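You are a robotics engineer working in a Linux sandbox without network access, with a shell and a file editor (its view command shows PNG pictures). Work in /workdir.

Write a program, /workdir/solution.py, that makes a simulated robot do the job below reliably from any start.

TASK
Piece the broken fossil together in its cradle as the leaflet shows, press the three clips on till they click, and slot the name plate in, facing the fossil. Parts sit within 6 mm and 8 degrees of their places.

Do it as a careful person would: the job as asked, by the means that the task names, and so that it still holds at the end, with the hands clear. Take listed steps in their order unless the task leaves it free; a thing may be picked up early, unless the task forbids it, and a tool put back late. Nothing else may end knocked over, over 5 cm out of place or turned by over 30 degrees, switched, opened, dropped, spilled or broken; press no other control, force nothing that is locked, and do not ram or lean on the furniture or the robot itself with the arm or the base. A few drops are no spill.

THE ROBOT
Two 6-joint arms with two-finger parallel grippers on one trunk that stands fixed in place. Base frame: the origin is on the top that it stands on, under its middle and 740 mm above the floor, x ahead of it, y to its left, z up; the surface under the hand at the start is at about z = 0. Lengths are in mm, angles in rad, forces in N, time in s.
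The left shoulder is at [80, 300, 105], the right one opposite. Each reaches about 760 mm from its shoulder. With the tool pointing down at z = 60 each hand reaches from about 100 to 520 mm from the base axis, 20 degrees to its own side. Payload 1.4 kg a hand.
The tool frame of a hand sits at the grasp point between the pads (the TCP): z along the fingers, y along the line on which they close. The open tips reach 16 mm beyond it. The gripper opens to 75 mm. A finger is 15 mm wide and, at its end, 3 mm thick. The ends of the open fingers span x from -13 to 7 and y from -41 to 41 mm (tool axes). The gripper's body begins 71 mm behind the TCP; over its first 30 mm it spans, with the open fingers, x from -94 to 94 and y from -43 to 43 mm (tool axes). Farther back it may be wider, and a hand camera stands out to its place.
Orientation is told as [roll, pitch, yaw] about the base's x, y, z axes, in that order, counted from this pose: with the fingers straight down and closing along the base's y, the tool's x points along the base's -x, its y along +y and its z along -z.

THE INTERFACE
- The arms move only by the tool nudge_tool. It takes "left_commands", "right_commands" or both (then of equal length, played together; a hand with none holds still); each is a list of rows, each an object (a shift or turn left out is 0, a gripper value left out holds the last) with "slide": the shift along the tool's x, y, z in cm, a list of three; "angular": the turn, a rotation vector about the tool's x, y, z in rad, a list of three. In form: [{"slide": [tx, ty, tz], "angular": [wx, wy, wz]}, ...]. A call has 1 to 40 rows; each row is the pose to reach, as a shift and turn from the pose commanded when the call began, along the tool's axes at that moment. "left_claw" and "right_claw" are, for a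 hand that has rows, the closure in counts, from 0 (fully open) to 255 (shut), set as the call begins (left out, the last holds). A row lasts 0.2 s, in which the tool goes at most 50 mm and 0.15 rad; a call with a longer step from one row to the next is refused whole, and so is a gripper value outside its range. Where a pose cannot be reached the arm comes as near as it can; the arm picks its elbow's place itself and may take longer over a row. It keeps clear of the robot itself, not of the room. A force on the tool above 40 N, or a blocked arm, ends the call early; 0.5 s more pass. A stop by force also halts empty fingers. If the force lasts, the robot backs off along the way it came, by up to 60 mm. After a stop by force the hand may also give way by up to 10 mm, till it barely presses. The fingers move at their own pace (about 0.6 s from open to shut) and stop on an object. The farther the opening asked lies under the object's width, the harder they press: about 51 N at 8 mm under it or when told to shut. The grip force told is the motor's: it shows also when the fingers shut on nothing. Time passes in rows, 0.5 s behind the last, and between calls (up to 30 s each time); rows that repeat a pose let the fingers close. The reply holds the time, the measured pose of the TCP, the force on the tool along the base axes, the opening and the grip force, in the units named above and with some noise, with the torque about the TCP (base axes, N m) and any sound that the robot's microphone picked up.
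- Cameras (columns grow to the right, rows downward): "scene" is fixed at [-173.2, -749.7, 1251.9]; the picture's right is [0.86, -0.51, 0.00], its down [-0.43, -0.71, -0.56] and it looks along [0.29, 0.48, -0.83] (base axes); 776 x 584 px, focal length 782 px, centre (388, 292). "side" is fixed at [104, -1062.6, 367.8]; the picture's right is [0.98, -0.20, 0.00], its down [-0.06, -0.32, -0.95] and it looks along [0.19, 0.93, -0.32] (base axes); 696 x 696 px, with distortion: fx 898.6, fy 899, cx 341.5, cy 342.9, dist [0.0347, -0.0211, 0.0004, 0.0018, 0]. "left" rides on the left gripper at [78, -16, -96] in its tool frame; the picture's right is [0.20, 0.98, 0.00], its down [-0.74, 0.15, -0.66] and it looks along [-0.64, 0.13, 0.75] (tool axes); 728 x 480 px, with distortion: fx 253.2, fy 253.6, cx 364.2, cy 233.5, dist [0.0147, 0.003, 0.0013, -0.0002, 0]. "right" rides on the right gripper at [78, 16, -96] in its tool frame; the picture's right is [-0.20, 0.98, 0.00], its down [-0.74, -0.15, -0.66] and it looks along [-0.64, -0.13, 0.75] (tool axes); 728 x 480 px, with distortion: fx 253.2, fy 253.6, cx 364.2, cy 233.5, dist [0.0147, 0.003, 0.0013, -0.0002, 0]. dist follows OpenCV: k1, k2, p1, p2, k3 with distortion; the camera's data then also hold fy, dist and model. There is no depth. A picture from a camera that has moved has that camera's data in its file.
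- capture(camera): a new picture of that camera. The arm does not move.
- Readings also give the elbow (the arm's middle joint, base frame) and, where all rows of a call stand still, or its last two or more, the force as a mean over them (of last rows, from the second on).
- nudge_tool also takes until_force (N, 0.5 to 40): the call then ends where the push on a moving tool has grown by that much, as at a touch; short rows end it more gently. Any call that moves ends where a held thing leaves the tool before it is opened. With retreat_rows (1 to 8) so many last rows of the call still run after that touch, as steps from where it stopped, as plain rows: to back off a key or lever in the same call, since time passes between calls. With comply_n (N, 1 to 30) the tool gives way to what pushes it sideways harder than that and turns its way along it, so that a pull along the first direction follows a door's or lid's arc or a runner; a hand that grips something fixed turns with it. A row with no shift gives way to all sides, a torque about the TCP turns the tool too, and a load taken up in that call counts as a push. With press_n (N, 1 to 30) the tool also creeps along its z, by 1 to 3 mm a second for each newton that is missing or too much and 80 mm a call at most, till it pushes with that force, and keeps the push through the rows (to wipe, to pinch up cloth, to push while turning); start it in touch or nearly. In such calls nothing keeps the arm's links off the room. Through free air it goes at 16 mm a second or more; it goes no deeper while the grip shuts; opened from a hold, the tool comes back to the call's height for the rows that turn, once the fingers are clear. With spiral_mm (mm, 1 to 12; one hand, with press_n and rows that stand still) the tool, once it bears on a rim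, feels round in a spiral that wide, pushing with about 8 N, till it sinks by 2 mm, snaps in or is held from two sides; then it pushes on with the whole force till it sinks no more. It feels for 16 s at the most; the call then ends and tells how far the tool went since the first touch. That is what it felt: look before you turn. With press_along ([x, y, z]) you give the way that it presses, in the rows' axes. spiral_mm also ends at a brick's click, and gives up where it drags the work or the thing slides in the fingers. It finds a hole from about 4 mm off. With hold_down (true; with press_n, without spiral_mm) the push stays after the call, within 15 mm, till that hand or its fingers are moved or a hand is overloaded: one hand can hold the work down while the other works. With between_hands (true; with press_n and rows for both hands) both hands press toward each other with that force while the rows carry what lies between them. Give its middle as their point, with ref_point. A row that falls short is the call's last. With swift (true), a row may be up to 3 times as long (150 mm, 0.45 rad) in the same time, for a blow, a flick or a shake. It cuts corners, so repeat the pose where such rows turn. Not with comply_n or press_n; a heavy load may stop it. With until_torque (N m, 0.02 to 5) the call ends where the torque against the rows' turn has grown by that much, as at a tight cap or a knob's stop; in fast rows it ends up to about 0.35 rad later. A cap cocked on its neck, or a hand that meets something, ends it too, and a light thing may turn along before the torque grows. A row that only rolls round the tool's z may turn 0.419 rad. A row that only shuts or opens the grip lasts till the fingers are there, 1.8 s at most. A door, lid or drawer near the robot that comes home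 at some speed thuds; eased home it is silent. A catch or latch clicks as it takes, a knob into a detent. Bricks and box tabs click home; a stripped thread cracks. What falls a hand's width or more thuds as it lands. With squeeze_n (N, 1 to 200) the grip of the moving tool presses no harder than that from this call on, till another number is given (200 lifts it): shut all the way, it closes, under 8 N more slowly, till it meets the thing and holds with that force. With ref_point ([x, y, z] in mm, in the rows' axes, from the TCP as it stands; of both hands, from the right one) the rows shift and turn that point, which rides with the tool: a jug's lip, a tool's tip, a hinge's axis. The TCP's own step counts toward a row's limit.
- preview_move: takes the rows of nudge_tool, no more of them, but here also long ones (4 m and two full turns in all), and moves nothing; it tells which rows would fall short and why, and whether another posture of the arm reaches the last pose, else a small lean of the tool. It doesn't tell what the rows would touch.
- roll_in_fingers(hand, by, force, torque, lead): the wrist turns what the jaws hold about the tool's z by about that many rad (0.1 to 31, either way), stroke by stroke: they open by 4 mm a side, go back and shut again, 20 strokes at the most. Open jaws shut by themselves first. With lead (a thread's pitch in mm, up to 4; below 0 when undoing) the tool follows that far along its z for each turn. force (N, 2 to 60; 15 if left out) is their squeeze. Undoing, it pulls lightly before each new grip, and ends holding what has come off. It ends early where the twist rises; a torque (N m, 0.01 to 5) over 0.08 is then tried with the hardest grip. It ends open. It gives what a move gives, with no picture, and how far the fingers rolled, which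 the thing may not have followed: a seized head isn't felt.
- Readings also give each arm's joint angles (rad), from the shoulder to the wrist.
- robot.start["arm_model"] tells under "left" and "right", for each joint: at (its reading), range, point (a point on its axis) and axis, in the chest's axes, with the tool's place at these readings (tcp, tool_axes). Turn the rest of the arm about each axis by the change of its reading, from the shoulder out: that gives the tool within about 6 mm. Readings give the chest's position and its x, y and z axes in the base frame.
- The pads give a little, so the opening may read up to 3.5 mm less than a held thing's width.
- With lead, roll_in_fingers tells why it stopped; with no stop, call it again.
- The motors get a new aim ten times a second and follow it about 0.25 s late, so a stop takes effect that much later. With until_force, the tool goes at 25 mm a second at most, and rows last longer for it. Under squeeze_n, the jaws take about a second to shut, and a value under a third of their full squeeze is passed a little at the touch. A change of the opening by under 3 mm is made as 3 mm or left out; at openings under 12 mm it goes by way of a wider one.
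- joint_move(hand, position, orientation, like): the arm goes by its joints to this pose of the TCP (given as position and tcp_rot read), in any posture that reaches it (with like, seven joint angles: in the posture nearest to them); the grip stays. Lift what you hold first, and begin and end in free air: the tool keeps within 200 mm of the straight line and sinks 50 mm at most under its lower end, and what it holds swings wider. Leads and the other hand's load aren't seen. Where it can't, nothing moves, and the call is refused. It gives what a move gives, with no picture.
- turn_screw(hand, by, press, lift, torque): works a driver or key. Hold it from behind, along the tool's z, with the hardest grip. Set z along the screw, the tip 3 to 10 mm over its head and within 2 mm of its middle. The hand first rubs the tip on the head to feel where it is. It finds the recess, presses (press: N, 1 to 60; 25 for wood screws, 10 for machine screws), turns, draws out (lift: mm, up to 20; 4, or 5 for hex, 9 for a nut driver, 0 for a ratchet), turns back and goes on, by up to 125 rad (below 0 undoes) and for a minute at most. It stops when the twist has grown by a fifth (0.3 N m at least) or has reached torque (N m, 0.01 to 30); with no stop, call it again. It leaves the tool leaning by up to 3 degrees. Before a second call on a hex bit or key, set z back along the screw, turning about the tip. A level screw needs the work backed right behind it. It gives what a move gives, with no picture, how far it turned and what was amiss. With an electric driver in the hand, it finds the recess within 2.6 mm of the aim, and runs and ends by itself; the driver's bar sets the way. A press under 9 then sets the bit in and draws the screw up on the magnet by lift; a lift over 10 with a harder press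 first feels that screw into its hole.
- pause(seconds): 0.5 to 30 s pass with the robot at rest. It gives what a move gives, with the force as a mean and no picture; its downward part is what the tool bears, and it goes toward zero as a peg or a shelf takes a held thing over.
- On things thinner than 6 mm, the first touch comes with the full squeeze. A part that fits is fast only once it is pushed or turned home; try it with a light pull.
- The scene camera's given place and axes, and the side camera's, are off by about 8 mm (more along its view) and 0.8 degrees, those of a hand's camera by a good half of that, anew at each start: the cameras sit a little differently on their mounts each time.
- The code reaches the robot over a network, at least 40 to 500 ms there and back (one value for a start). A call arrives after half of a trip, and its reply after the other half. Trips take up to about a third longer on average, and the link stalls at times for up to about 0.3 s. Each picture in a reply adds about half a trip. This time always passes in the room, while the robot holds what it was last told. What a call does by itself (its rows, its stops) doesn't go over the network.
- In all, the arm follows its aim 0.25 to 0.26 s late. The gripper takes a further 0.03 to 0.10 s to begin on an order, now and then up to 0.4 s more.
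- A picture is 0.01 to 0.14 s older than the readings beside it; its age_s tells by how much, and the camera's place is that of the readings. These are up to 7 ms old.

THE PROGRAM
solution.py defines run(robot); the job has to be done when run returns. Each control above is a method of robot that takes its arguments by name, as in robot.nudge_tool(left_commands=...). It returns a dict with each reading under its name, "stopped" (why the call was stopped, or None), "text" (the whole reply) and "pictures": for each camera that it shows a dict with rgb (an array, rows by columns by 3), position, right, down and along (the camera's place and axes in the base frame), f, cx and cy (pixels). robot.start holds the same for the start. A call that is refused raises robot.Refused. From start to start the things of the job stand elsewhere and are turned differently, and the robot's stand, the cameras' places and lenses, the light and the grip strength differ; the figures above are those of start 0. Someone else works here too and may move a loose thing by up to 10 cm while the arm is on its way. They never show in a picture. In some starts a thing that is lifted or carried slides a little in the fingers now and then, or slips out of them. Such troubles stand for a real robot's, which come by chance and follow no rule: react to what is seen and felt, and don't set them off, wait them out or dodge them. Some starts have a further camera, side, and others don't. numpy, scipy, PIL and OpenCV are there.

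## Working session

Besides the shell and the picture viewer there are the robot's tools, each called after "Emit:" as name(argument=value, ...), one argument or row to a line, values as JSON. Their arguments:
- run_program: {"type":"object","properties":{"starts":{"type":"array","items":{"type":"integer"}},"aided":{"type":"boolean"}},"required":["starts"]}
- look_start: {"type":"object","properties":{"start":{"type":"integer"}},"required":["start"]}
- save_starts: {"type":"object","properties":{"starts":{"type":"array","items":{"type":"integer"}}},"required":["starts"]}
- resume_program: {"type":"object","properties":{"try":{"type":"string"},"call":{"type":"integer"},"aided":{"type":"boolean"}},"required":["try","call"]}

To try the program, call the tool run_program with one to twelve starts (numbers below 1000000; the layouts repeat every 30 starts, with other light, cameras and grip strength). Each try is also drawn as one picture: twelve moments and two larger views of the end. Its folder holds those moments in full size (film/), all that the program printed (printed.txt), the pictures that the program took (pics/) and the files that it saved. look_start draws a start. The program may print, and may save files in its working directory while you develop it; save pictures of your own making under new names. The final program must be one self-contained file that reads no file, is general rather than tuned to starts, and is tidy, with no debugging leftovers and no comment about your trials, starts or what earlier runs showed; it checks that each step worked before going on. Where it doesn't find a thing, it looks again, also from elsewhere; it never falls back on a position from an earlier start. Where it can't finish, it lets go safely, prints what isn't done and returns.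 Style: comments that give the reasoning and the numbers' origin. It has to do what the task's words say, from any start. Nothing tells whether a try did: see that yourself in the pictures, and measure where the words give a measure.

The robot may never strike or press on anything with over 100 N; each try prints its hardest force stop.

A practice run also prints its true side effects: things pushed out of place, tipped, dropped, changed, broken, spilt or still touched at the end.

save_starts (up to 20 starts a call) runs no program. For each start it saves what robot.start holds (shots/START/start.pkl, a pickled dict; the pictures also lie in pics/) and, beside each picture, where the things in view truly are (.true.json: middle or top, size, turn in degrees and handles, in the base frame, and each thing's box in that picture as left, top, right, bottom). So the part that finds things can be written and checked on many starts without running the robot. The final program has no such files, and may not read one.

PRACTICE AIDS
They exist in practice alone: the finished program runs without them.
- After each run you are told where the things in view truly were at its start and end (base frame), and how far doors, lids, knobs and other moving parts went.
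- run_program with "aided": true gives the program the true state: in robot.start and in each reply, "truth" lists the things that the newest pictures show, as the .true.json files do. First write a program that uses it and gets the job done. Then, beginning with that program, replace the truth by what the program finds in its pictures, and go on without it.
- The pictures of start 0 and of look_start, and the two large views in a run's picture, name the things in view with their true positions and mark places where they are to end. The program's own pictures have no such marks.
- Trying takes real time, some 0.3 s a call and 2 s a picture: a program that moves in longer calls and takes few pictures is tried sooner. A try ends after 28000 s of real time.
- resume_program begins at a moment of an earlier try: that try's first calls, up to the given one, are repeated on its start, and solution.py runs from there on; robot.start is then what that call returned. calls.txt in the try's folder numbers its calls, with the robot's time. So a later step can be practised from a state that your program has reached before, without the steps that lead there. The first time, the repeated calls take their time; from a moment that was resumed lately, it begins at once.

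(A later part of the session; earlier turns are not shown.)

```bash
cd /workdir && wc -l runs/011_start16/trace.txt && sed -n 1,175p runs/011_start16/trace.txt | cut -c1-190
```

```text
887 runs/011_start16/trace.txt
 34    cradle [298 20 18] yaw 14 tilt 0
 34    board [324 -350 6] yaw 85 tilt 0
 34    board [324 261 6] yaw 90 tilt 0
 34    piece 9 from the wide end [325 208 20] yaw -78 tilt 0
 34    piece 8 from the wide end [262 -265 21] yaw 126 tilt 0
 34    piece 7 from the wide end [276 269 19] yaw 115 tilt 0
 34    piece 6 from the wide end [259 197 19] yaw 173 tilt 0
 34    piece 5 from the wide end [410 -300 19] yaw -77 tilt 0
 34    piece 4 from the wide end [229 336 19] yaw -98 tilt 0
 34    piece 3 from the wide end [412 181 19] yaw 87 tilt 0
 34    piece 2 from the wide end [326 -311 19] yaw -54 tilt 0
 34    piece 1 from the wide end [340 281 19] yaw 41 tilt 0
 34    clip 1 [284 -393 25] yaw 176 tilt 0
 34    clip 2 [191 -401 17] yaw -159 tilt 6
 34    clip 3 [364 -400 14] yaw -165 tilt 90
 34    name plate [415 -407 31] yaw -94 tilt 0
 34 ==== INSTALL piece 1 from the wide end t=42
 34 STEP ('home', 'left', np.float64(0.9), '[0.15 0.00 -0.99]', '[-1.3 0.0 24.3]', '[420 41 26]')
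 34 PICK piece 1 from the wide end
 37     see board True 0.90 0.90 L1153 [0.2 -0.1 -0.0][-0.5 1.5 -0.2] 
 37     see piece 9  True 0.73 0.78 L677 [-0.0 -0.1 0.0][-0.6 -0.3 0.9] 
 37     see piece 7  True 0.76 0.81 L937 [-0.0 -0.3 0.1][0.7 -0.1 0.5] 
 37     see piece 6  None 0.00 L0  
 37     see piece 1  True 0.85 L583 [-0.2 -0.8 -0.0][1.1 0.4 -1.5] 
 39     see board True 0.88 0.88 L1066 [0.1 -0.2 0.1][0.1 0.5 -0.0] 
 39     see piece 1  True 0.81 0.81 L623 [0.2 -0.1 -0.0][0.2 0.3 0.4] 
 40     steer miss [-0.8 -0.5 1.4] F [0.1 1.0 1.5]
 41     steer miss [-0.6 -0.4 -1.0] F [0.3 1.5 0.6]
 42   grasp off [-0.5 -0.0 0.3][0.8 0.1 0.9] width 46.6 of 47.1
 44     see piece 1  True 0.71 0.71 L707 [-0.5 1.0 0.2][-1.6 0.1 1.4] inhand [-0.5 1.0 0.2][-1.6 0.0 1.4]
 44 STEP ('down', 'left', np.float64(3.2), '[0.17 0.01 -0.99]', '[-0.3 -0.2 21.6]', '[350 308 9]')
 44 SET_DOWN piece 1 from the wide end
 46     see piece 1  True 0.72 0.72 L702 [-0.0 -0.0 -0.0][-0.1 -0.0 0.1] inhand [-0.0 -0.0 -0.0][-0.1 -0.0 0.1]
 46     see board True 0.91 0.92 L727 [0.1 -0.1 0.0][0.9 0.5 0.0] 
 46     see piece 9  True 0.80 0.84 L692 [-0.2 -0.3 -0.1][-0.3 -0.3 0.7] 
 46     see piece 7  True 0.76 0.78 L278 [0.1 -0.1 0.1][-0.4 0.2 0.3] 
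 48     see piece 1  True 0.73 0.73 L701 [-0.0 0.0 -0.0][-0.1 -0.0 0.1] inhand [-0.0 0.0 -0.0][-0.1 -0.0 0.1]
 48     see board True 0.91 0.91 L835 [0.0 0.0 0.0][-0.3 0.4 -0.3] 
 49     press 2.5 miss [-2.4 0.5 0.3] [-0.0 0.5 -0.1] F [-4.1 -0.4 2.0]
 49 RELEASE piece 1 from the wide end
 52 STEP ('home', 'left', np.float64(0.9), '[0.15 0.00 -0.99]', '[-1.3 0.0 24.3]', '[420 41 26]')
 52 PICK piece 1 from the wide end
 54     see board True 0.94 0.94 L1024 [-0.0 0.0 -0.0][0.5 -0.1 -0.0] 
 54     see piece 9  True 0.82 0.85 L686 [-0.1 -0.1 -0.0][-0.1 -0.1 0.4] 
 54     see piece 7  True 0.76 0.77 L372 [0.1 -0.1 0.1][-0.2 0.1 0.1] 
 54     see piece 1  True 0.85 L579 [0.1 -1.0 0.1][1.9 -0.2 -1.8] 
 56     see board True 0.92 0.92 L928 [0.0 0.1 0.0][0.1 0.5 0.2] 
 56     see piece 1  True 0.82 0.82 L619 [0.0 0.0 0.1][0.1 0.1 0.5] 
 57     steer miss [0.5 0.2 1.4] F [-0.3 0.0 0.9]
 58     steer miss [0.3 0.3 -0.1] F [-0.6 0.5 0.3]
 59   grasp off [0.3 0.1 -0.2][-0.2 0.3 0.1] width 46.6 of 47.1
 61     see piece 1  True 0.72 0.72 L707 [0.3 0.8 -0.1][-1.9 0.2 1.5] inhand [0.3 0.8 -0.1][-1.9 0.2 1.5]
 61 STEP ('down', 'left', np.float64(3.2), '[0.16 -0.00 -0.99]', '[-0.3 -0.1 20.5]', '[350 308 9]')
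 61 SET_DOWN piece 1 from the wide end
 64     see piece 1  True 0.71 0.72 L710 [0.0 0.0 -0.0][-0.1 0.0 0.0] inhand [0.0 0.0 -0.0][-0.1 0.0 0.0]
 64     see board True 0.90 0.90 L746 [-0.0 -0.1 -0.0][0.5 -0.1 0.0] 
 64     see piece 9  True 0.84 0.86 L691 [0.0 -0.1 -0.0][-0.2 -0.3 0.3] 
 64     see piece 7  True 0.76 0.77 L281 [0.1 -0.0 0.1][-0.1 0.1 0.1] 
 66     see piece 1  True 0.72 0.72 L707 [-0.0 -0.0 0.0][-0.0 -0.0 0.0] inhand [-0.0 -0.0 0.0][-0.0 -0.0 0.0]
 66     see board True 0.92 0.92 L840 [0.0 -0.1 -0.0][-0.3 0.1 -0.1] 
 67     press 2.5 miss [-1.6 -0.4 0.2] [0.0 0.3 -0.1] F [0.9 0.6 4.2]
 67 RELEASE piece 1 from the wide end
 70 STEP ('home', 'left', np.float64(0.9), '[0.15 0.00 -0.99]', '[-1.3 0.0 24.3]', '[420 41 26]')
 70 PICK piece 1 from the wide end
 73     see board True 0.94 0.94 L1012 [0.0 0.0 -0.1][-0.3 0.0 0.1] 
 73     see piece 9  True 0.84 0.85 L701 [0.0 -0.0 -0.0][-0.1 -0.2 0.3] 
 73     see piece 7  True 0.76 0.76 L345 [0.1 -0.0 0.1][-0.1 0.1 0.1] 
 73     see piece 1  True 0.86 L582 [0.0 -1.0 0.2][1.8 0.3 -1.8] 
 75     see board True 0.93 0.93 L923 [0.0 -0.0 0.0][0.5 0.3 -0.3] 
 75     see piece 1  True 0.83 0.82 L624 [0.1 0.0 0.1][0.1 0.1 0.5] 
 76     steer miss [0.0 -0.3 1.1] F [0.1 0.5 -0.4]
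 77     steer miss [-0.2 -0.1 -0.7] F [0.5 -0.1 0.3]
 78   grasp off [0.0 0.3 -0.0][0.3 -0.1 0.7] width 46.6 of 47.1
 80     see piece 1  True 0.72 0.72 L702 [-0.1 1.0 0.6][-1.9 -0.1 2.0] inhand [-0.1 1.0 0.6][-1.8 -0.1 2.0]
 80 STEP ('down', 'left', np.float64(3.2), '[0.16 0.00 -0.99]', '[-0.2 0.0 20.6]', '[350 308 9]')
 80 SET_DOWN piece 1 from the wide end
 82     see piece 1  True 0.72 0.72 L704 [0.0 0.1 0.0][-0.1 0.0 0.1] inhand [0.0 0.1 0.0][-0.1 0.0 0.1]
 82     see board True 0.91 0.91 L738 [-0.0 0.0 -0.0][-0.2 0.2 0.3] 
 82     see piece 9  True 0.83 0.85 L691 [-0.0 -0.1 0.0][-0.1 -0.1 0.2] 
 82     see piece 7  True 0.76 0.79 L259 [0.1 -0.0 0.0][-0.1 0.1 0.1] 
 84     see piece 1  True 0.73 0.73 L701 [-0.0 -0.0 -0.0][-0.0 -0.0 0.0] inhand [-0.0 -0.0 -0.0][-0.0 -0.0 0.0]
 84     see board True 0.93 0.92 L837 [0.0 -0.0 -0.0][-0.3 0.2 0.0] 
 85     press 2.5 miss [-1.7 0.9 -0.1] [0.0 0.6 -0.1] F [0.9 -0.4 4.9]
 85 RELEASE piece 1 from the wide end
 88 STEP ('home', 'left', np.float64(0.9), '[0.15 0.00 -0.99]', '[-1.3 0.0 24.3]', '[420 41 26]')
 88 PICK piece 1 from the wide end
 90     see board True 0.94 0.94 L1013 [0.0 0.0 0.0][0.9 -0.3 0.1] 
 90     see piece 9  True 0.84 0.85 L701 [0.0 -0.1 0.0][-0.1 -0.1 0.2] 
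 90     see piece 7  True 0.75 0.77 L331 [0.1 -0.0 0.1][-0.0 0.1 0.1] 
 90     see piece 1  True 0.85 L584 [0.0 -1.1 0.2][1.5 -0.3 -1.8] 
 92     see board True 0.93 0.94 L930 [-0.0 -0.0 0.1][0.2 0.0 -0.1] 
 92     see piece 1  True 0.83 0.83 L618 [0.1 0.1 0.1][0.3 0.0 0.4] 
 93     steer miss [0.9 -0.6 1.1] F [-1.2 -0.2 0.7]
 94     steer miss [-0.4 0.0 -0.9] F [-1.4 0.2 -0.9]
 95   grasp off [-0.0 0.3 -0.3][0.5 0.0 0.8] width 46.6 of 47.1
 97     see piece 1  True 0.72 0.72 L705 [-0.2 1.3 0.9][-2.7 -0.1 1.7] inhand [-0.2 1.3 0.9][-2.6 -0.1 1.7]
 97 STEP ('down', 'left', np.float64(3.2), '[0.16 0.00 -0.99]', '[0.2 0.0 21.6]', '[350 308 9]')
 97 SET_DOWN piece 1 from the wide end
100     see piece 1  True 0.72 0.72 L702 [-0.0 0.0 -0.0][-0.1 -0.0 0.1] inhand [-0.0 0.0 -0.0][-0.1 -0.0 0.1]
100     see board True 0.91 0.91 L732 [0.0 0.1 -0.2][-1.1 0.5 0.2] 
100     see piece 9  True 0.82 0.83 L693 [0.0 -0.0 -0.0][-0.1 -0.2 0.2] 
100     see piece 7  True 0.77 0.78 L268 [0.1 -0.0 0.0][-0.1 0.0 0.1] 
102     see piece 1  True 0.73 0.72 L699 [-0.0 -0.0 -0.0][-0.0 -0.0 0.0] inhand [-0.0 -0.0 -0.0][-0.0 -0.0 0.0]
102     see board True 0.92 0.91 L836 [0.0 -0.0 -0.0][-0.2 0.2 -0.1] 
103     press 2.5 miss [-1.8 0.9 0.1] [-0.0 0.4 -0.1] F [-1.0 0.9 2.7]
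103 RELEASE piece 1 from the wide end
106 STEP ('home', 'left', np.float64(0.9), '[0.15 0.00 -0.99]', '[-1.3 0.0 24.3]', '[420 41 26]')
106 PICK piece 1 from the wide end
108     see board True 0.94 0.94 L1007 [0.0 -0.0 0.1][1.1 -0.1 0.1] 
108     see piece 9  True 0.83 0.84 L695 [-0.0 -0.1 0.0][-0.1 -0.0 0.1] 
108     see piece 7  True 0.76 0.77 L339 [0.0 -0.0 0.0][-0.0 0.1 0.0] 
108     see piece 1  True 0.86 L581 [0.0 -1.0 0.2][1.6 -0.2 -1.8] 
110     see board True 0.94 0.93 L920 [-0.0 -0.0 0.0][0.2 0.1 -0.2] 
110     see piece 1  True 0.83 0.82 L620 [0.1 0.0 0.0][0.3 -0.0 0.4] 
111     steer miss [-0.5 -0.1 0.1] F [-0.5 0.1 0.7]
112     steer miss [-0.2 -0.3 -0.8] F [-3.8 0.3 -1.7]
113   grasp off [-0.0 -0.1 -0.1][0.3 -0.3 0.7] width 46.6 of 47.1
115     see piece 1  True 0.71 0.71 L706 [0.2 0.7 0.1][-2.0 0.1 1.7] inhand [0.2 0.7 0.1][-2.0 0.1 1.7]
115 STEP ('down', 'left', np.float64(3.2), '[0.16 -0.00 -0.99]', '[-0.2 -0.1 20.4]', '[350 308 9]')
115 SET_DOWN piece 1 from the wide end
118     see piece 1  True 0.71 0.71 L707 [0.0 0.0 0.0][-0.1 0.0 0.1] inhand [0.0 0.0 0.0][-0.1 0.0 0.1]
118     see board True 0.91 0.91 L742 [0.0 0.1 -0.2][-0.8 0.5 0.2] 
118     see piece 9  True 0.85 0.86 L703 [0.0 -0.0 -0.0][-0.1 -0.1 0.1] 
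118     see piece 7  True 0.75 0.78 L269 [0.1 -0.0 0.0][-0.0 0.0 0.1] 
120     see piece 1  True 0.72 0.72 L705 [-0.0 0.0 -0.0][-0.0 -0.0 0.0] inhand [-0.0 0.0 -0.0][-0.0 -0.0 0.0]
120     see board True 0.91 0.91 L844 [-0.0 -0.0 -0.0][-0.3 0.1 -0.2] 
121     press 2.5 miss [-2.0 1.0 0.5] [0.1 0.5 -0.3] F [0.0 0.5 3.9]
121 RELEASE piece 1 from the wide end
124 STEP ('home', 'left', np.float64(0.9), '[0.15 0.00 -0.99]', '[-1.3 0.0 24.3]', '[420 41 26]')
124 PICK piece 1 from the wide end
127     see board True 0.94 0.94 L1025 [-0.0 -0.0 -0.0][0.4 -0.1 0.1] 
127     see piece 9  True 0.83 0.85 L712 [0.0 -0.0 -0.0][-0.1 -0.1 0.1] 
127     see piece 7  True 0.76 0.78 L318 [0.1 -0.0 0.0][-0.1 0.1 0.1] 
127     see piece 1  True 0.86 L585 [0.1 -1.0 0.3][1.6 -0.8 -1.9] 
129     see board True 0.91 0.92 L912 [-0.0 -0.0 0.0][0.2 0.1 -0.0] 
129     see piece 1  True 0.82 0.81 L623 [0.1 -0.1 0.0][0.2 0.1 0.4] 
130     steer miss [-0.1 0.0 2.5] F [-0.7 1.0 0.8]
131     steer miss [0.2 0.1 0.2] F [-0.3 0.3 0.3]
132   grasp off [0.2 -0.1 0.0][-0.2 0.1 -0.2] width 46.6 of 47.1
134     see piece 1  True 0.72 0.72 L703 [-0.3 1.1 -0.0][-2.1 0.1 1.5] inhand [-0.3 1.1 -0.0][-2.1 0.1 1.5]
134 STEP ('down', 'left', np.float64(3.2), '[0.17 0.00 -0.99]', '[-0.3 -0.2 20.6]', '[350 308 9]')
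134 SET_DOWN piece 1 from the wide end
137     see piece 1  True 0.72 0.72 L704 [-0.0 0.0 -0.0][-0.1 -0.0 0.0] inhand [-0.0 0.0 -0.0][-0.1 -0.0 0.0]
137     see board True 0.91 0.92 L735 [0.0 0.0 -0.0][0.0 0.1 0.3] 
137     see piece 9  True 0.84 0.85 L716 [-0.0 -0.1 -0.0][-0.1 -0.1 0.1] 
137     see piece 7  True 0.76 0.78 L257 [0.1 -0.0 0.0][-0.0 0.1 0.1] 
138 PRINT Trying again: the piece 1 from the wide end slipped out.
138 FIND piece 1 from the wide end
141     see board True 0.90 0.90 L790 [0.1 -0.0 0.0][0.0 0.2 0.4] 
141 STEP ('home', 'left', np.float64(0.9), '[0.15 0.00 -0.99]', '[-1.3 0.0 24.3]', '[420 41 26]')
141 PICK piece 1 from the wide end
143     see board True 0.94 0.94 L996 [0.1 -0.0 0.1][0.5 0.1 0.2] 
143     see piece 9  True 0.80 0.80 L772 [0.0 -0.0 0.0][-0.1 -0.0 0.1] 
143     see piece 7  True 0.84 0.91 L145 [0.0 -0.0 0.1][-0.1 0.1 0.0] 
143     see piece 1  True 0.85 L596 [0.1 -0.7 0.0][1.3 0.3 -1.3] 
145     see board True 0.93 0.93 L900 [0.0 -0.0 -0.0][0.1 0.2 -0.0] 
145     see piece 1  True 0.83 0.82 L624 [0.1 -0.1 -0.0][0.2 0.0 0.4] 
146     steer miss [-0.5 -0.2 0.0] F [0.2 -0.6 0.9]
147     steer miss [-0.2 -0.5 -0.0] F [0.1 -0.1 1.0]
148   grasp off [0.1 -0.0 0.1][0.2 -0.5 -0.0] width 46.6 of 47.1
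150     see piece 1  True 0.72 0.72 L702 [0.1 1.0 0.1][-1.8 0.1 1.6] inhand [0.1 1.0 0.1][-1.8 0.1 1.6]
150 STEP ('down', 'left', np.float64(3.2), '[0.16 -0.00 -0.99]', '[-0.4 -0.1 20.8]', '[350 308 9]')
150 SET_DOWN piece 1 from the wide end
153     see piece 1  True 0.72 0.72 L703 [0.0 -0.0 0.0][-0.0 -0.0 0.0] inhand [0.0 -0.0 0.0][-0.0 -0.0 0.0]
153     see board True 0.92 0.93 L738 [-0.0 0.1 -0.1][-0.9 0.3 0.3] 
153     see piece 9  True 0.82 0.82 L729 [0.0 -0.0 -0.0][-0.0 -0.1 0.1] 
153     see piece 7  True 0.76 0.80 L249 [0.1 -0.0 0.0][-0.0 0.0 0.1] 
155     see piece 1  True 0.73 0.73 L701 [0.0 -0.0 0.0][-0.0 0.0 0.0] inhand [0.0 -0.0 0.0][-0.0 0.0 0.0]
155     see board True 0.91 0.91 L838 [0.0 -0.0 0.0][-0.0 0.0 -0.3] 
156     press 2.5 miss [-0.6 -0.1 0.2] [0.0 0.3 0.0] F [0.1 0.6 2.5]
156 RELEASE piece 1 from the wide end
159 STEP ('home', 'left', np.float64(0.9), '[0.15 0.00 -0.99]', '[-1.3 0.0 24.3]', '[420 41 26]')
159 PICK piece 1 from the wide end
161     see board True 0.94 0.95 L996 [0.0 0.0 -0.0][0.3 0.1 0.3] 
161     see piece 9  True 0.82 0.83 L730 [0.0 -0.0 0.0][-0.1 -0.1 0.1] 
```

View /workdir/runs/011_start16/film.png

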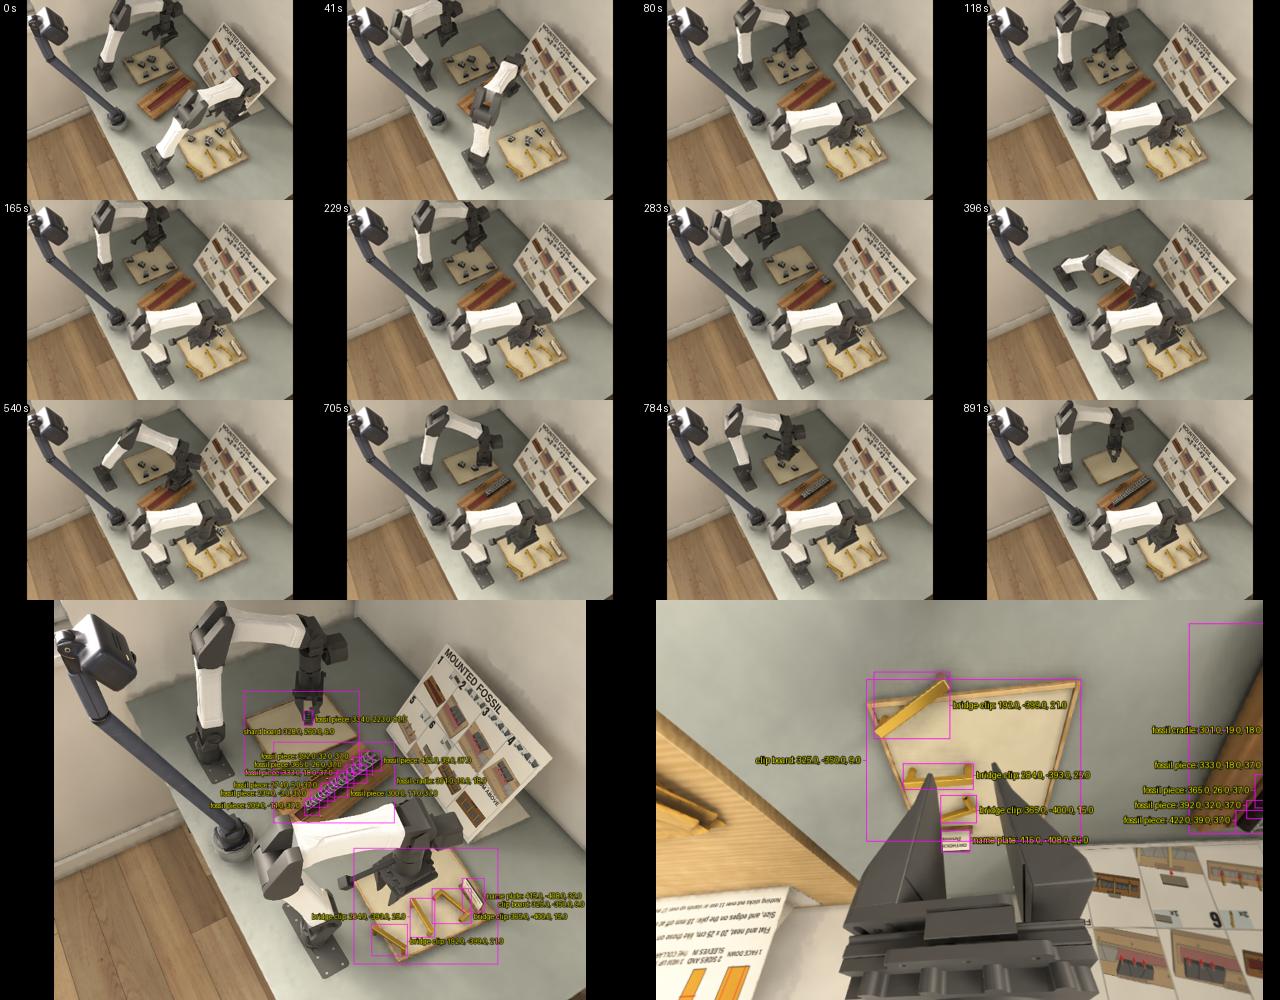

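```bash
cd /workdir && wc -l src/*.py dev/*.py && cat src/a_geometry.py src/b_shapes.py
```

```text
   161 src/a_geometry.py
   207 src/b_shapes.py
   163 src/c_vision.py
   156 src/d_state.py
   387 src/e_scene.py
   259 src/f_planning.py
   100 src/g_motion.py
   346 src/h_job.py
    18 dev/am0.py
     9 dev/am1.py
    78 dev/base.py
     6 dev/build.py
    16 dev/cam0.py
    13 dev/cr0.py
    14 dev/data0.py
    87 dev/edge0.py
   128 dev/edge1.py
    35 dev/ex1.py
    30 dev/ex2.py
    26 dev/ex3.py
     8 dev/ex4.py
     6 dev/ex5.py
    26 dev/load.py
    30 dev/rec.py
    50 dev/trace.py
  2359 total
"""Mounts the broken fossil in its cradle: nine pieces, three clips and the name plate.

The trough, the studs and the slot leave about 1 mm of play, while the arms' readings are off by
several degrees. So the hand cameras do the measuring: models of the things are fitted to the edges
in their pictures, and one Kalman filter keeps the things' poses together with each arm's errors.
A small planner chooses arm and grip. Where one grip cannot bring a part home, the part is set down
and taken anew, or passed to the other hand.

Lengths are in mm and angles in rad. Poses are 4x4 matrices; a small change of a pose is a 6-vector
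(turn, shift) in that pose's own axes.
"""
import collections
import functools
import itertools
import math

import cv2
import numpy as np
from scipy.optimize import linear_sum_assignment

# ------------------------------------------------------------------------------------- geometry

DOWN = np.diag([-1.0, 1.0, -1.0])  # the tool's axes at roll = pitch = yaw = 0
UP = np.array([0.0, 0.0, 1.0])


def rx(a):
    c, s = math.cos(a), math.sin(a)
    return np.array([[1, 0, 0], [0, c, -s], [0, s, c]])


def ry(a):
    c, s = math.cos(a), math.sin(a)
    return np.array([[c, 0, s], [0, 1, 0], [-s, 0, c]])


def rz(a):
    c, s = math.cos(a), math.sin(a)
    return np.array([[c, -s, 0], [s, c, 0], [0, 0, 1]])


def pose(R=None, t=(0, 0, 0)):
    T = np.eye(4)
    if R is not None:
        T[:3, :3] = R
    T[:3, 3] = t
    return T


def shift(x, y, z):
    return pose(None, (x, y, z))


def inv(T):
    return pose(T[:3, :3].T, -T[:3, :3].T @ T[:3, 3])


def apply(T, points):
    return np.asarray(points, float) @ T[:3, :3].T + T[:3, 3]


def turn(v):
    return cv2.Rodrigues(np.array(v, float))[0]


def turn_vector(R):
    return cv2.Rodrigues(np.ascontiguousarray(R))[0].ravel()


def delta(x):
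    return pose(turn(x[:3]), x[3:6])


def change(A, B):
    """The 6-vector x for which A @ delta(x) = B."""
    D = inv(A) @ B
    return np.concatenate([turn_vector(D[:3, :3]), D[:3, 3]])


def adjoint(T):
    """Carries a small change from the axes of T into those of its parent."""
    x, y, z = T[:3, 3]
    A = np.zeros((6, 6))
    A[:3, :3] = A[3:, 3:] = T[:3, :3]
    A[3:, :3] = np.array([[0, -z, y], [z, 0, -x], [-y, x, 0]]) @ T[:3, :3]
    return A


def unit(v):
    return v / (np.linalg.norm(v, axis=-1, keepdims=True) + 1e-12)


def spread(turns, shifts):
    """A pose's covariance from its standard deviations (one number or three of each kind)."""
    return np.diag(np.concatenate([np.ones(3) * turns, np.ones(3) * shifts]) ** 2)


# ----------------------------------------------------------------------------------- kinematics

# Link sizes and joint ranges are those of robot.start["arm_model"], with the joints counted so that
# all are 0 with the upper arm upright, the forearm level and the fingers down. The elbow's range is
# cut short of its full stretch.
SIDES = {"left": 1, "right": -1}
UPPER_ARM, FOREARM, WRIST = 264.0, np.array([245.0, 0.0, 60.0]), 74.0
WRIST_TO_TCP = np.array([44.0, 0.0, 166.3])
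LOWEST = np.array([-2.58, -1.535, -0.95, -3.106, -1.535, -2.059])
HIGHEST = np.array([2.58, 2.059, 1.483, -0.035, 1.535, 2.059])


def spare_travel(a):
    return np.minimum(a - LOWEST, HIGHEST - a).min()


def arm_foot(side):
    return np.array([60.0, 300.0 * side, 105.0])


def linkage(side, a):
    """The tool's pose, and a point on each joint's axis and that axis, at the joint angles a."""
    foot, R = arm_foot(side), rz(a[0])
    across = R[:, 1]
    shoulder = foot + 20 * R[:, 0]
    elbow = shoulder + UPPER_ARM * (R @ ry(a[1]))[:, 2]
    wrist = elbow + R @ ry(a[1] + a[2]) @ FOREARM
    R = R @ ry(a[1] + a[2] + a[3])
    knuckle = wrist - WRIST * R[:, 2]
    S = R @ rx(a[4]) @ rz(a[5]) @ DOWN
    return (pose(S, knuckle + S @ WRIST_TO_TCP), np.array([foot, shoulder, elbow, wrist, knuckle, knuckle]),
            np.array([UP, across, across, across, R[:, 0], -S[:, 2]]))


def jacobian(T, points, axes):
    """How the tool's pose changes with each joint."""
    return np.hstack([axes @ T[:3, :3], np.cross(axes, T[:3, 3] - points) @ T[:3, :3]]).T


def joint_angles(side, T):
    """The joint angles for a tool pose, elbow up, whatever their ranges. Too far a pose stretches the elbow."""
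    w = T[:3, 3] - T[:3, :3] @ WRIST_TO_TCP - arm_foot(side)
    base = math.atan2(w[1], w[0])
    M = rz(-base) @ T[:3, :3] @ DOWN
    pitch = math.atan2(M[0, 2], M[2, 2])
    x, z = math.hypot(w[0], w[1]) - 20 + WRIST * math.sin(pitch), w[2] + WRIST * math.cos(pitch)
    d = math.hypot(x, z)
    c = (UPPER_ARM ** 2 + d * d - FOREARM @ FOREARM) / (2 * UPPER_ARM * d)
    shoulder = math.atan2(x, z) - math.acos(max(-1, min(1, c)))
    fore = (math.atan2(UPPER_ARM * math.cos(shoulder) - z, x - UPPER_ARM * math.sin(shoulder))
            + math.atan2(FOREARM[2], FOREARM[0]))
    return np.array([base, shoulder, fore - shoulder, pitch - fore, math.asin(max(-1, min(1, -M[1, 2]))),
                     math.atan2(M[1, 0], M[1, 1])])


# Rough masses (kg) of upper arm, forearm, wrist, knuckle and hand, and which of them each joint bears.
BORNE = np.array([1.4, 1.0, 0.45, 0.35, 0.8]) * np.triu(np.ones((6, 5)), -1)


def weight_torques(T, points, axes):
    """The torque (N m) that the arm's own weight puts on each joint."""
    centres = np.vstack([(points[1:4] + points[2:5]) / 2, points[4], apply(T, [-35, 0, -105])])
    lever = BORNE @ centres - BORNE.sum(1)[:, None] * points
    return 9.81e-3 * (lever[:, 0] * axes[:, 1] - lever[:, 1] * axes[:, 0])


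# --------------------------------------------------------------------------------------- shapes

# Colours as the hand cameras see them in plain light; only their ratios are used.
TABLE, LINEN, RIM, WOOD = (140, 138, 128), (190, 168, 125), (175, 125, 80), (165, 110, 65)
FELT, BRASS, STEEL = (125, 45, 48), (200, 150, 45), (48, 44, 42)
STONE, GREY, WHITE = (40, 37, 34), (78, 76, 80), (195, 190, 182)


def solid(bottom, top, colour, shade=0.55, smooth=False, faces=None):
    """A convex solid between two polygons. Faces 0 and 1 are these, and the sides follow. Upright
    faces are darker by `shade`; the sides of a smooth solid show as edges only in its outline."""
    n = len(bottom)
    corners = np.array(list(bottom) + list(top), float)
    rings = [list(range(n)), list(range(n, 2 * n))] + [[i, (i + 1) % n, n + (i + 1) % n, n + i] for i in range(n)]
    middles = np.array([corners[r].mean(0) for r in rings])
    normals = unit(np.array([np.cross(corners[r] - m, np.roll(corners[r], -1, 0) - m).sum(0)
                             for r, m in zip(rings, middles)]))
    normals *= np.sign((normals * (middles - corners.mean(0))).sum(1))[:, None]
    colours = np.outer(shade + (1 - shade) * np.clip(normals[:, 2], 0, 1), colour)
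    for face, own in (faces or {}).items():
        colours[face] = own
    edges = []  # two corners, two faces, smooth or not
    for i in range(n):
        j = (i + 1) % n
        edges += [(i, j, 0, 2 + i, 0), (n + i, n + j, 1, 2 + i, 0), (i, n + i, 2 + i, 2 + (i - 1) % n, smooth)]
    return corners, normals, (normals * middles).sum(1), colours, np.array(edges, int)


def slab(outline, z0, z1, colour, **looks):
    return solid([(x, y, z0) for x, y in outline], [(x, y, z1) for x, y in outline], colour, **looks)


def box(x0, x1, y0, y1, z0, z1, colour, **looks):
    return slab([(x0, y0), (x1, y0), (x1, y1), (x0, y1)], z0, z1, colour, **looks)


def rod(x, y, radius, z0, z1, colour, sides=12, **looks):
    a = np.arange(sides) * 2 * np.pi / sides
    return slab(np.c_[x + radius * np.cos(a), y + radius * np.sin(a)], z0, z1, colour, smooth=True, **looks)


def frame(x, y, inner, outer, z0, z1, colour):
    """Four walls round (x, y), from the inner half sizes to the outer ones."""
    walls = []
    for s in (1, -1):
        walls.append(box(x - inner[0], x + inner[0], y + s * inner[1], y + s * outer[1], z0, z1, colour))
        walls.append(box(x + s * inner[0], x + s * outer[0], y - outer[1], y + outer[1], z0, z1, colour))
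    return walls


class Shape:
    """A union of convex solids, with points every `step` mm along its edges."""

    def __init__(self, solids, step):
        self.hulls = [s[0] for s in solids]
        self.corners, self.normals, self.levels, self.colours = (np.concatenate([s[k] for s in solids])
                                                                 for k in range(4))
        counts = [len(s[1]) for s in solids]
        self.first = np.cumsum([0] + counts[:-1])
        self.owner = np.repeat(np.arange(len(solids)), counts)
        firsts = np.cumsum([0] + [len(h) for h in self.hulls])
        edges = np.concatenate([s[4] + [c, c, f, f, 0] for s, c, f in zip(solids, firsts, self.first)])
        start = self.corners[edges[:, 0]]
        along = self.corners[edges[:, 1]] - start
        parts = np.maximum(1, (np.linalg.norm(along, axis=1) / step).astype(int))
        e = np.repeat(np.arange(len(edges)), parts)
        self.points = start[e] + along[e] * np.concatenate([(np.arange(n) + 0.5) / n for n in parts])[:, None]
        self.steps = (along / parts[:, None])[e]
        self.faces, self.smooth = edges[e, 2:4], edges[e, 4] > 0
        self.skin = np.vstack([self.corners, self.points[::max(1, round(3 / step))]])
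        self.low, self.high = self.corners.min(0), self.corners.max(0)
        self.centre, self.radius = (self.low + self.high) / 2, np.linalg.norm(self.high - self.low) / 2

    def cast(self, eye, rays):
        """Where rays from the eye first meet the shape (in ray lengths, inf if not), and on which face."""
        depth, face = np.full(len(rays), np.inf), np.zeros(len(rays), int)
        with np.errstate(divide="ignore", invalid="ignore"):
            a, b = (self.low - eye) / rays, (self.high - eye) / rays
            near = np.minimum(a, b).max(1) <= np.maximum(a, b).min(1)
            if near.any():
                slope = (rays[near] @ self.normals.T).astype(np.float32)
                t = (self.levels - self.normals @ eye).astype(np.float32) / slope
                enter = np.where(slope < 0, t, np.float32(0))
                first = np.maximum.reduceat(enter, self.first, 1)
                last = np.minimum.reduceat(np.where(slope >= 0, t, np.float32(1e6)), self.first, 1)
                first = np.where((first < last) & (first > 0), first, np.inf)
                depth[near] = first.min(1)
                face[near] = np.where(self.owner == first.argmin(1)[:, None], enter, -1).argmax(1)
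        return depth, face

    def distance(self, points, limit):
        """How near the points come to the shape (below 0 if inside), told up to `limit`."""
        points = points[((points > self.low - limit) & (points < self.high + limit)).all(1)]
        if not len(points):
            return limit
        return min(limit, np.maximum.reduceat(points @ self.normals.T - self.levels, self.first, 1).min())


def clearance(a, Ta, b, Tb, limit):
    """The gap between two placed shapes, told up to `limit`."""
    D = inv(Tb) @ Ta
    if np.linalg.norm(apply(D, a.centre) - b.centre) > a.radius + b.radius + limit:
        return limit
    return min(b.distance(apply(D, a.skin), limit), a.distance(apply(inv(D), b.skin), limit))


# All sizes below were measured on the things themselves with the hand cameras.
# The cradle's frame: origin on the table under its middle, x toward the wide end, y toward the slot.
DECK, TROUGH_Y, TROUGH_END, TROUGH_DEPTH = 26.0, -8.0, 140.5, 5.0
STUDS_X, STUD_Y, STUD_HEIGHT = (93.0, 0.0, -93.0), 38.0, 6.0
SLOT_Y, SLOT_DEPTH = 55.0, 9.0
BOARD_HALF, BOARD_FLOOR = (109.8, 129.8), 9.0
STAND_AT = (50.0, 95.0, BOARD_FLOOR)  # the plate's stand on its board
TAPER = 13 / 280


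def half_width(x):
    """The fossil's half width at x along the trough."""
    return 17.76 + TAPER * x


# The pieces, from the narrow end: where each one's middle belongs, its length along the centre line,
# and the slopes dx/dy of the ten cuts.
PIECE_X = (-123.7, -93.5, -62.6, -32.0, -1.3, 30.6, 62.3, 93.5, 123.8)
PIECE_LENGTH = (32.1, 27.4, 33.6, 26.6, 34.0, 28.9, 33.7, 27.9, 31.9)
CUTS = (0.0, 0.411, -0.300, 0.120, 0.420, -0.200, 0.246, -0.319, 0.095, 0.0)
# Across the top, in half widths: the black bevel begins, the white border begins, the centre lines.
BEVEL, BORDER, CENTRE_LINES = 0.851, 0.758, (0.134, 0.048)
# Where the white arcs cross the centre line.
SEPTA = (-139.7, -131, -121.7, -112.5, -102.7, -93, -82.7, -71.7, -60.7, -50, -38.7, -26, -13, -0.7, 13.5, 27.7,
         42, 56.7, 72, 88.7, 105.2, 122, 139.7)


def piece_shape(k):
    """Origin under the middle, x toward the wide end. The sides are upright for the first 14 mm."""
    half = [(1, 0), (1, 14)] + [(f, 20.85 - 2.02 * f * f) for f in (BEVEL, BORDER, *CENTRE_LINES)]
    ends = []
    for x, slope in ((-PIECE_LENGTH[k] / 2, CUTS[k]), (PIECE_LENGTH[k] / 2, CUTS[k + 1])):
        section = [(f * half_width(PIECE_X[k] + x) / (1 - f * TAPER * slope), z)
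                   for f, z in half + [(-f, z) for f, z in half[::-1]]]
        ends.append([(x + y * slope, y, z) for y, z in section])
    return Shape([solid(*ends, STONE, shade=1, faces=dict(zip(range(4, 11), itertools.cycle((WHITE, GREY)))))], 1.5)


def cradle_shape():
    def level(x, y, z):
        return [(-x, -y, z), (x, -y, z), (x, y, z), (-x, y, z)]

    end, y, top = TROUGH_END, TROUGH_Y, DECK + 4.9
    narrow, wide, rim = 12.34, 24.92, 4.6  # the trough's inner half widths, and its rim's width
    felt = [(0.6 - end, y - narrow + 1), (end - 0.6, y - wide + 1), (end - 0.6, y + wide - 1),
            (0.6 - end, y + narrow - 1)]
    solids = [box(-157, 157, -65.2, 65.2, 0, DECK - 0.8, WOOD, shade=0.8),
              solid(level(157, 65.2, DECK - 0.8), level(156.2, 64.4, DECK), WOOD, shade=0.8),
              slab(felt, DECK, DECK + 0.3, FELT),
              box(-end - 7.5, -end, y - narrow - rim, y + narrow + rim, DECK, top, WOOD),
              box(end, end + 7.5, y - wide - rim, y + wide + rim, DECK, top, WOOD)]
    for s in (1, -1):
        solids.append(slab([(-end, y + s * narrow), (end, y + s * wide), (end, y + s * (wide + rim)),
                            (-end, y + s * (narrow + rim))], DECK, top, WOOD))
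        solids += [rod(x, y + s * STUD_Y, 2.4, DECK, DECK + STUD_HEIGHT, (130, 80, 20), sides=8, shade=0.9,
                       faces={1: (220, 180, 80)}) for x in STUDS_X]
    return Shape(solids + frame(0, SLOT_Y, (35.7, 3.2), (40.5, 7.1), DECK, DECK + SLOT_DEPTH, WOOD), 3.5)


@functools.lru_cache(None)
def hand_shape(opening, side):
    """Fingers, their base plates, the rails, the motor, the camera and the wrist, in the tool's frame."""
    def section(s, z, x0, x1, y0, y1):
        return [(x, s * (opening / 2 + y), z) for x, y in ((x1, y0), (x1, y1), (x0, y1), (x0, y0))]

    solids = []
    for s in (1, -1):
        cuts = [section(s, 16, -6, 6.5, 0, 3), section(s, -12, -30, 6.5, 0.6, 7.6), section(s, -52, -62, 6.5, 3, 25)]
        solids += [solid(a, b, STEEL) for a, b in zip(cuts, cuts[1:])]
        solids.append(solid(section(s, -52, -92, 6.5, 3, 27), section(s, -68, -92, 6.5, 3, 27), STEEL))
    y = -16 * side
    return Shape(solids + [box(-94, 6, -43, 43, -101, -68, STEEL), box(-80, -8, -36, 36, -200, -101, STEEL),
                           box(-8, 80, y - 10, y + 10, -130, -116, STEEL),
                           solid([(94, y - 21, -83), (94, y + 21, -83), (63, y + 21, -111), (63, y - 21, -111)],
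                                 [(109, y - 21, -101), (109, y + 21, -101), (78, y + 21, -129), (78, y - 21, -129)],
                                 STEEL)], 7)


def finger_shape(opening):
    """The fingers as their own camera sees them."""
    solids = []
    for s in (1, -1):
        cuts = [[(x, s * (opening / 2 + y), z) for x, y in ((x1, y0), (x1, y1), (x0, y1), (x0, y0))]
                for z, x0, x1, y0, y1 in ((14.8, -5.4, 6.4, -0.1, 2.7), (-12.3, -29.7, 6.4, 0.7, 7.6),
                                          (-46.3, -55, 5.7, 2.9, 22.6))]
        solids += [solid(a, b, STEEL, shade=1) for a, b in zip(cuts, cuts[1:])]
    return Shape(solids, 1.5)


CRADLE = cradle_shape()
PIECES = [piece_shape(k) for k in range(9)]
BOARD = Shape([box(-BOARD_HALF[0], BOARD_HALF[0], -BOARD_HALF[1], BOARD_HALF[1], 0, BOARD_FLOOR, RIM, faces={1: LINEN})]
              + frame(0, 0, np.subtract(BOARD_HALF, 5), BOARD_HALF, BOARD_FLOOR, 11.9, RIM), 5)
STAND = Shape(frame(0, 0, (35.9, 2.7), (40.4, 7), 0, 8.7, (120, 80, 50)), 2)
# The clip's origin lies between the ends of its legs, with y along the bar.
CLIP = Shape([box(-5.05, 5.05, -43, 43, 23.8, 31.8, BRASS, shade=0.7)]
             + [rod(0, y, 5.2, 0, 23.8, BRASS, shade=0.7) for y in (STUD_Y, -STUD_Y)], 1.5)
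# The plate's origin lies under its middle, with x along it; the print faces -y.
PLATE = Shape([box(-34.7, 34.7, -1.9, 1.9, 0, 45.8, (55, 52, 50), faces={2: (200, 195, 180)})], 1.5)
```

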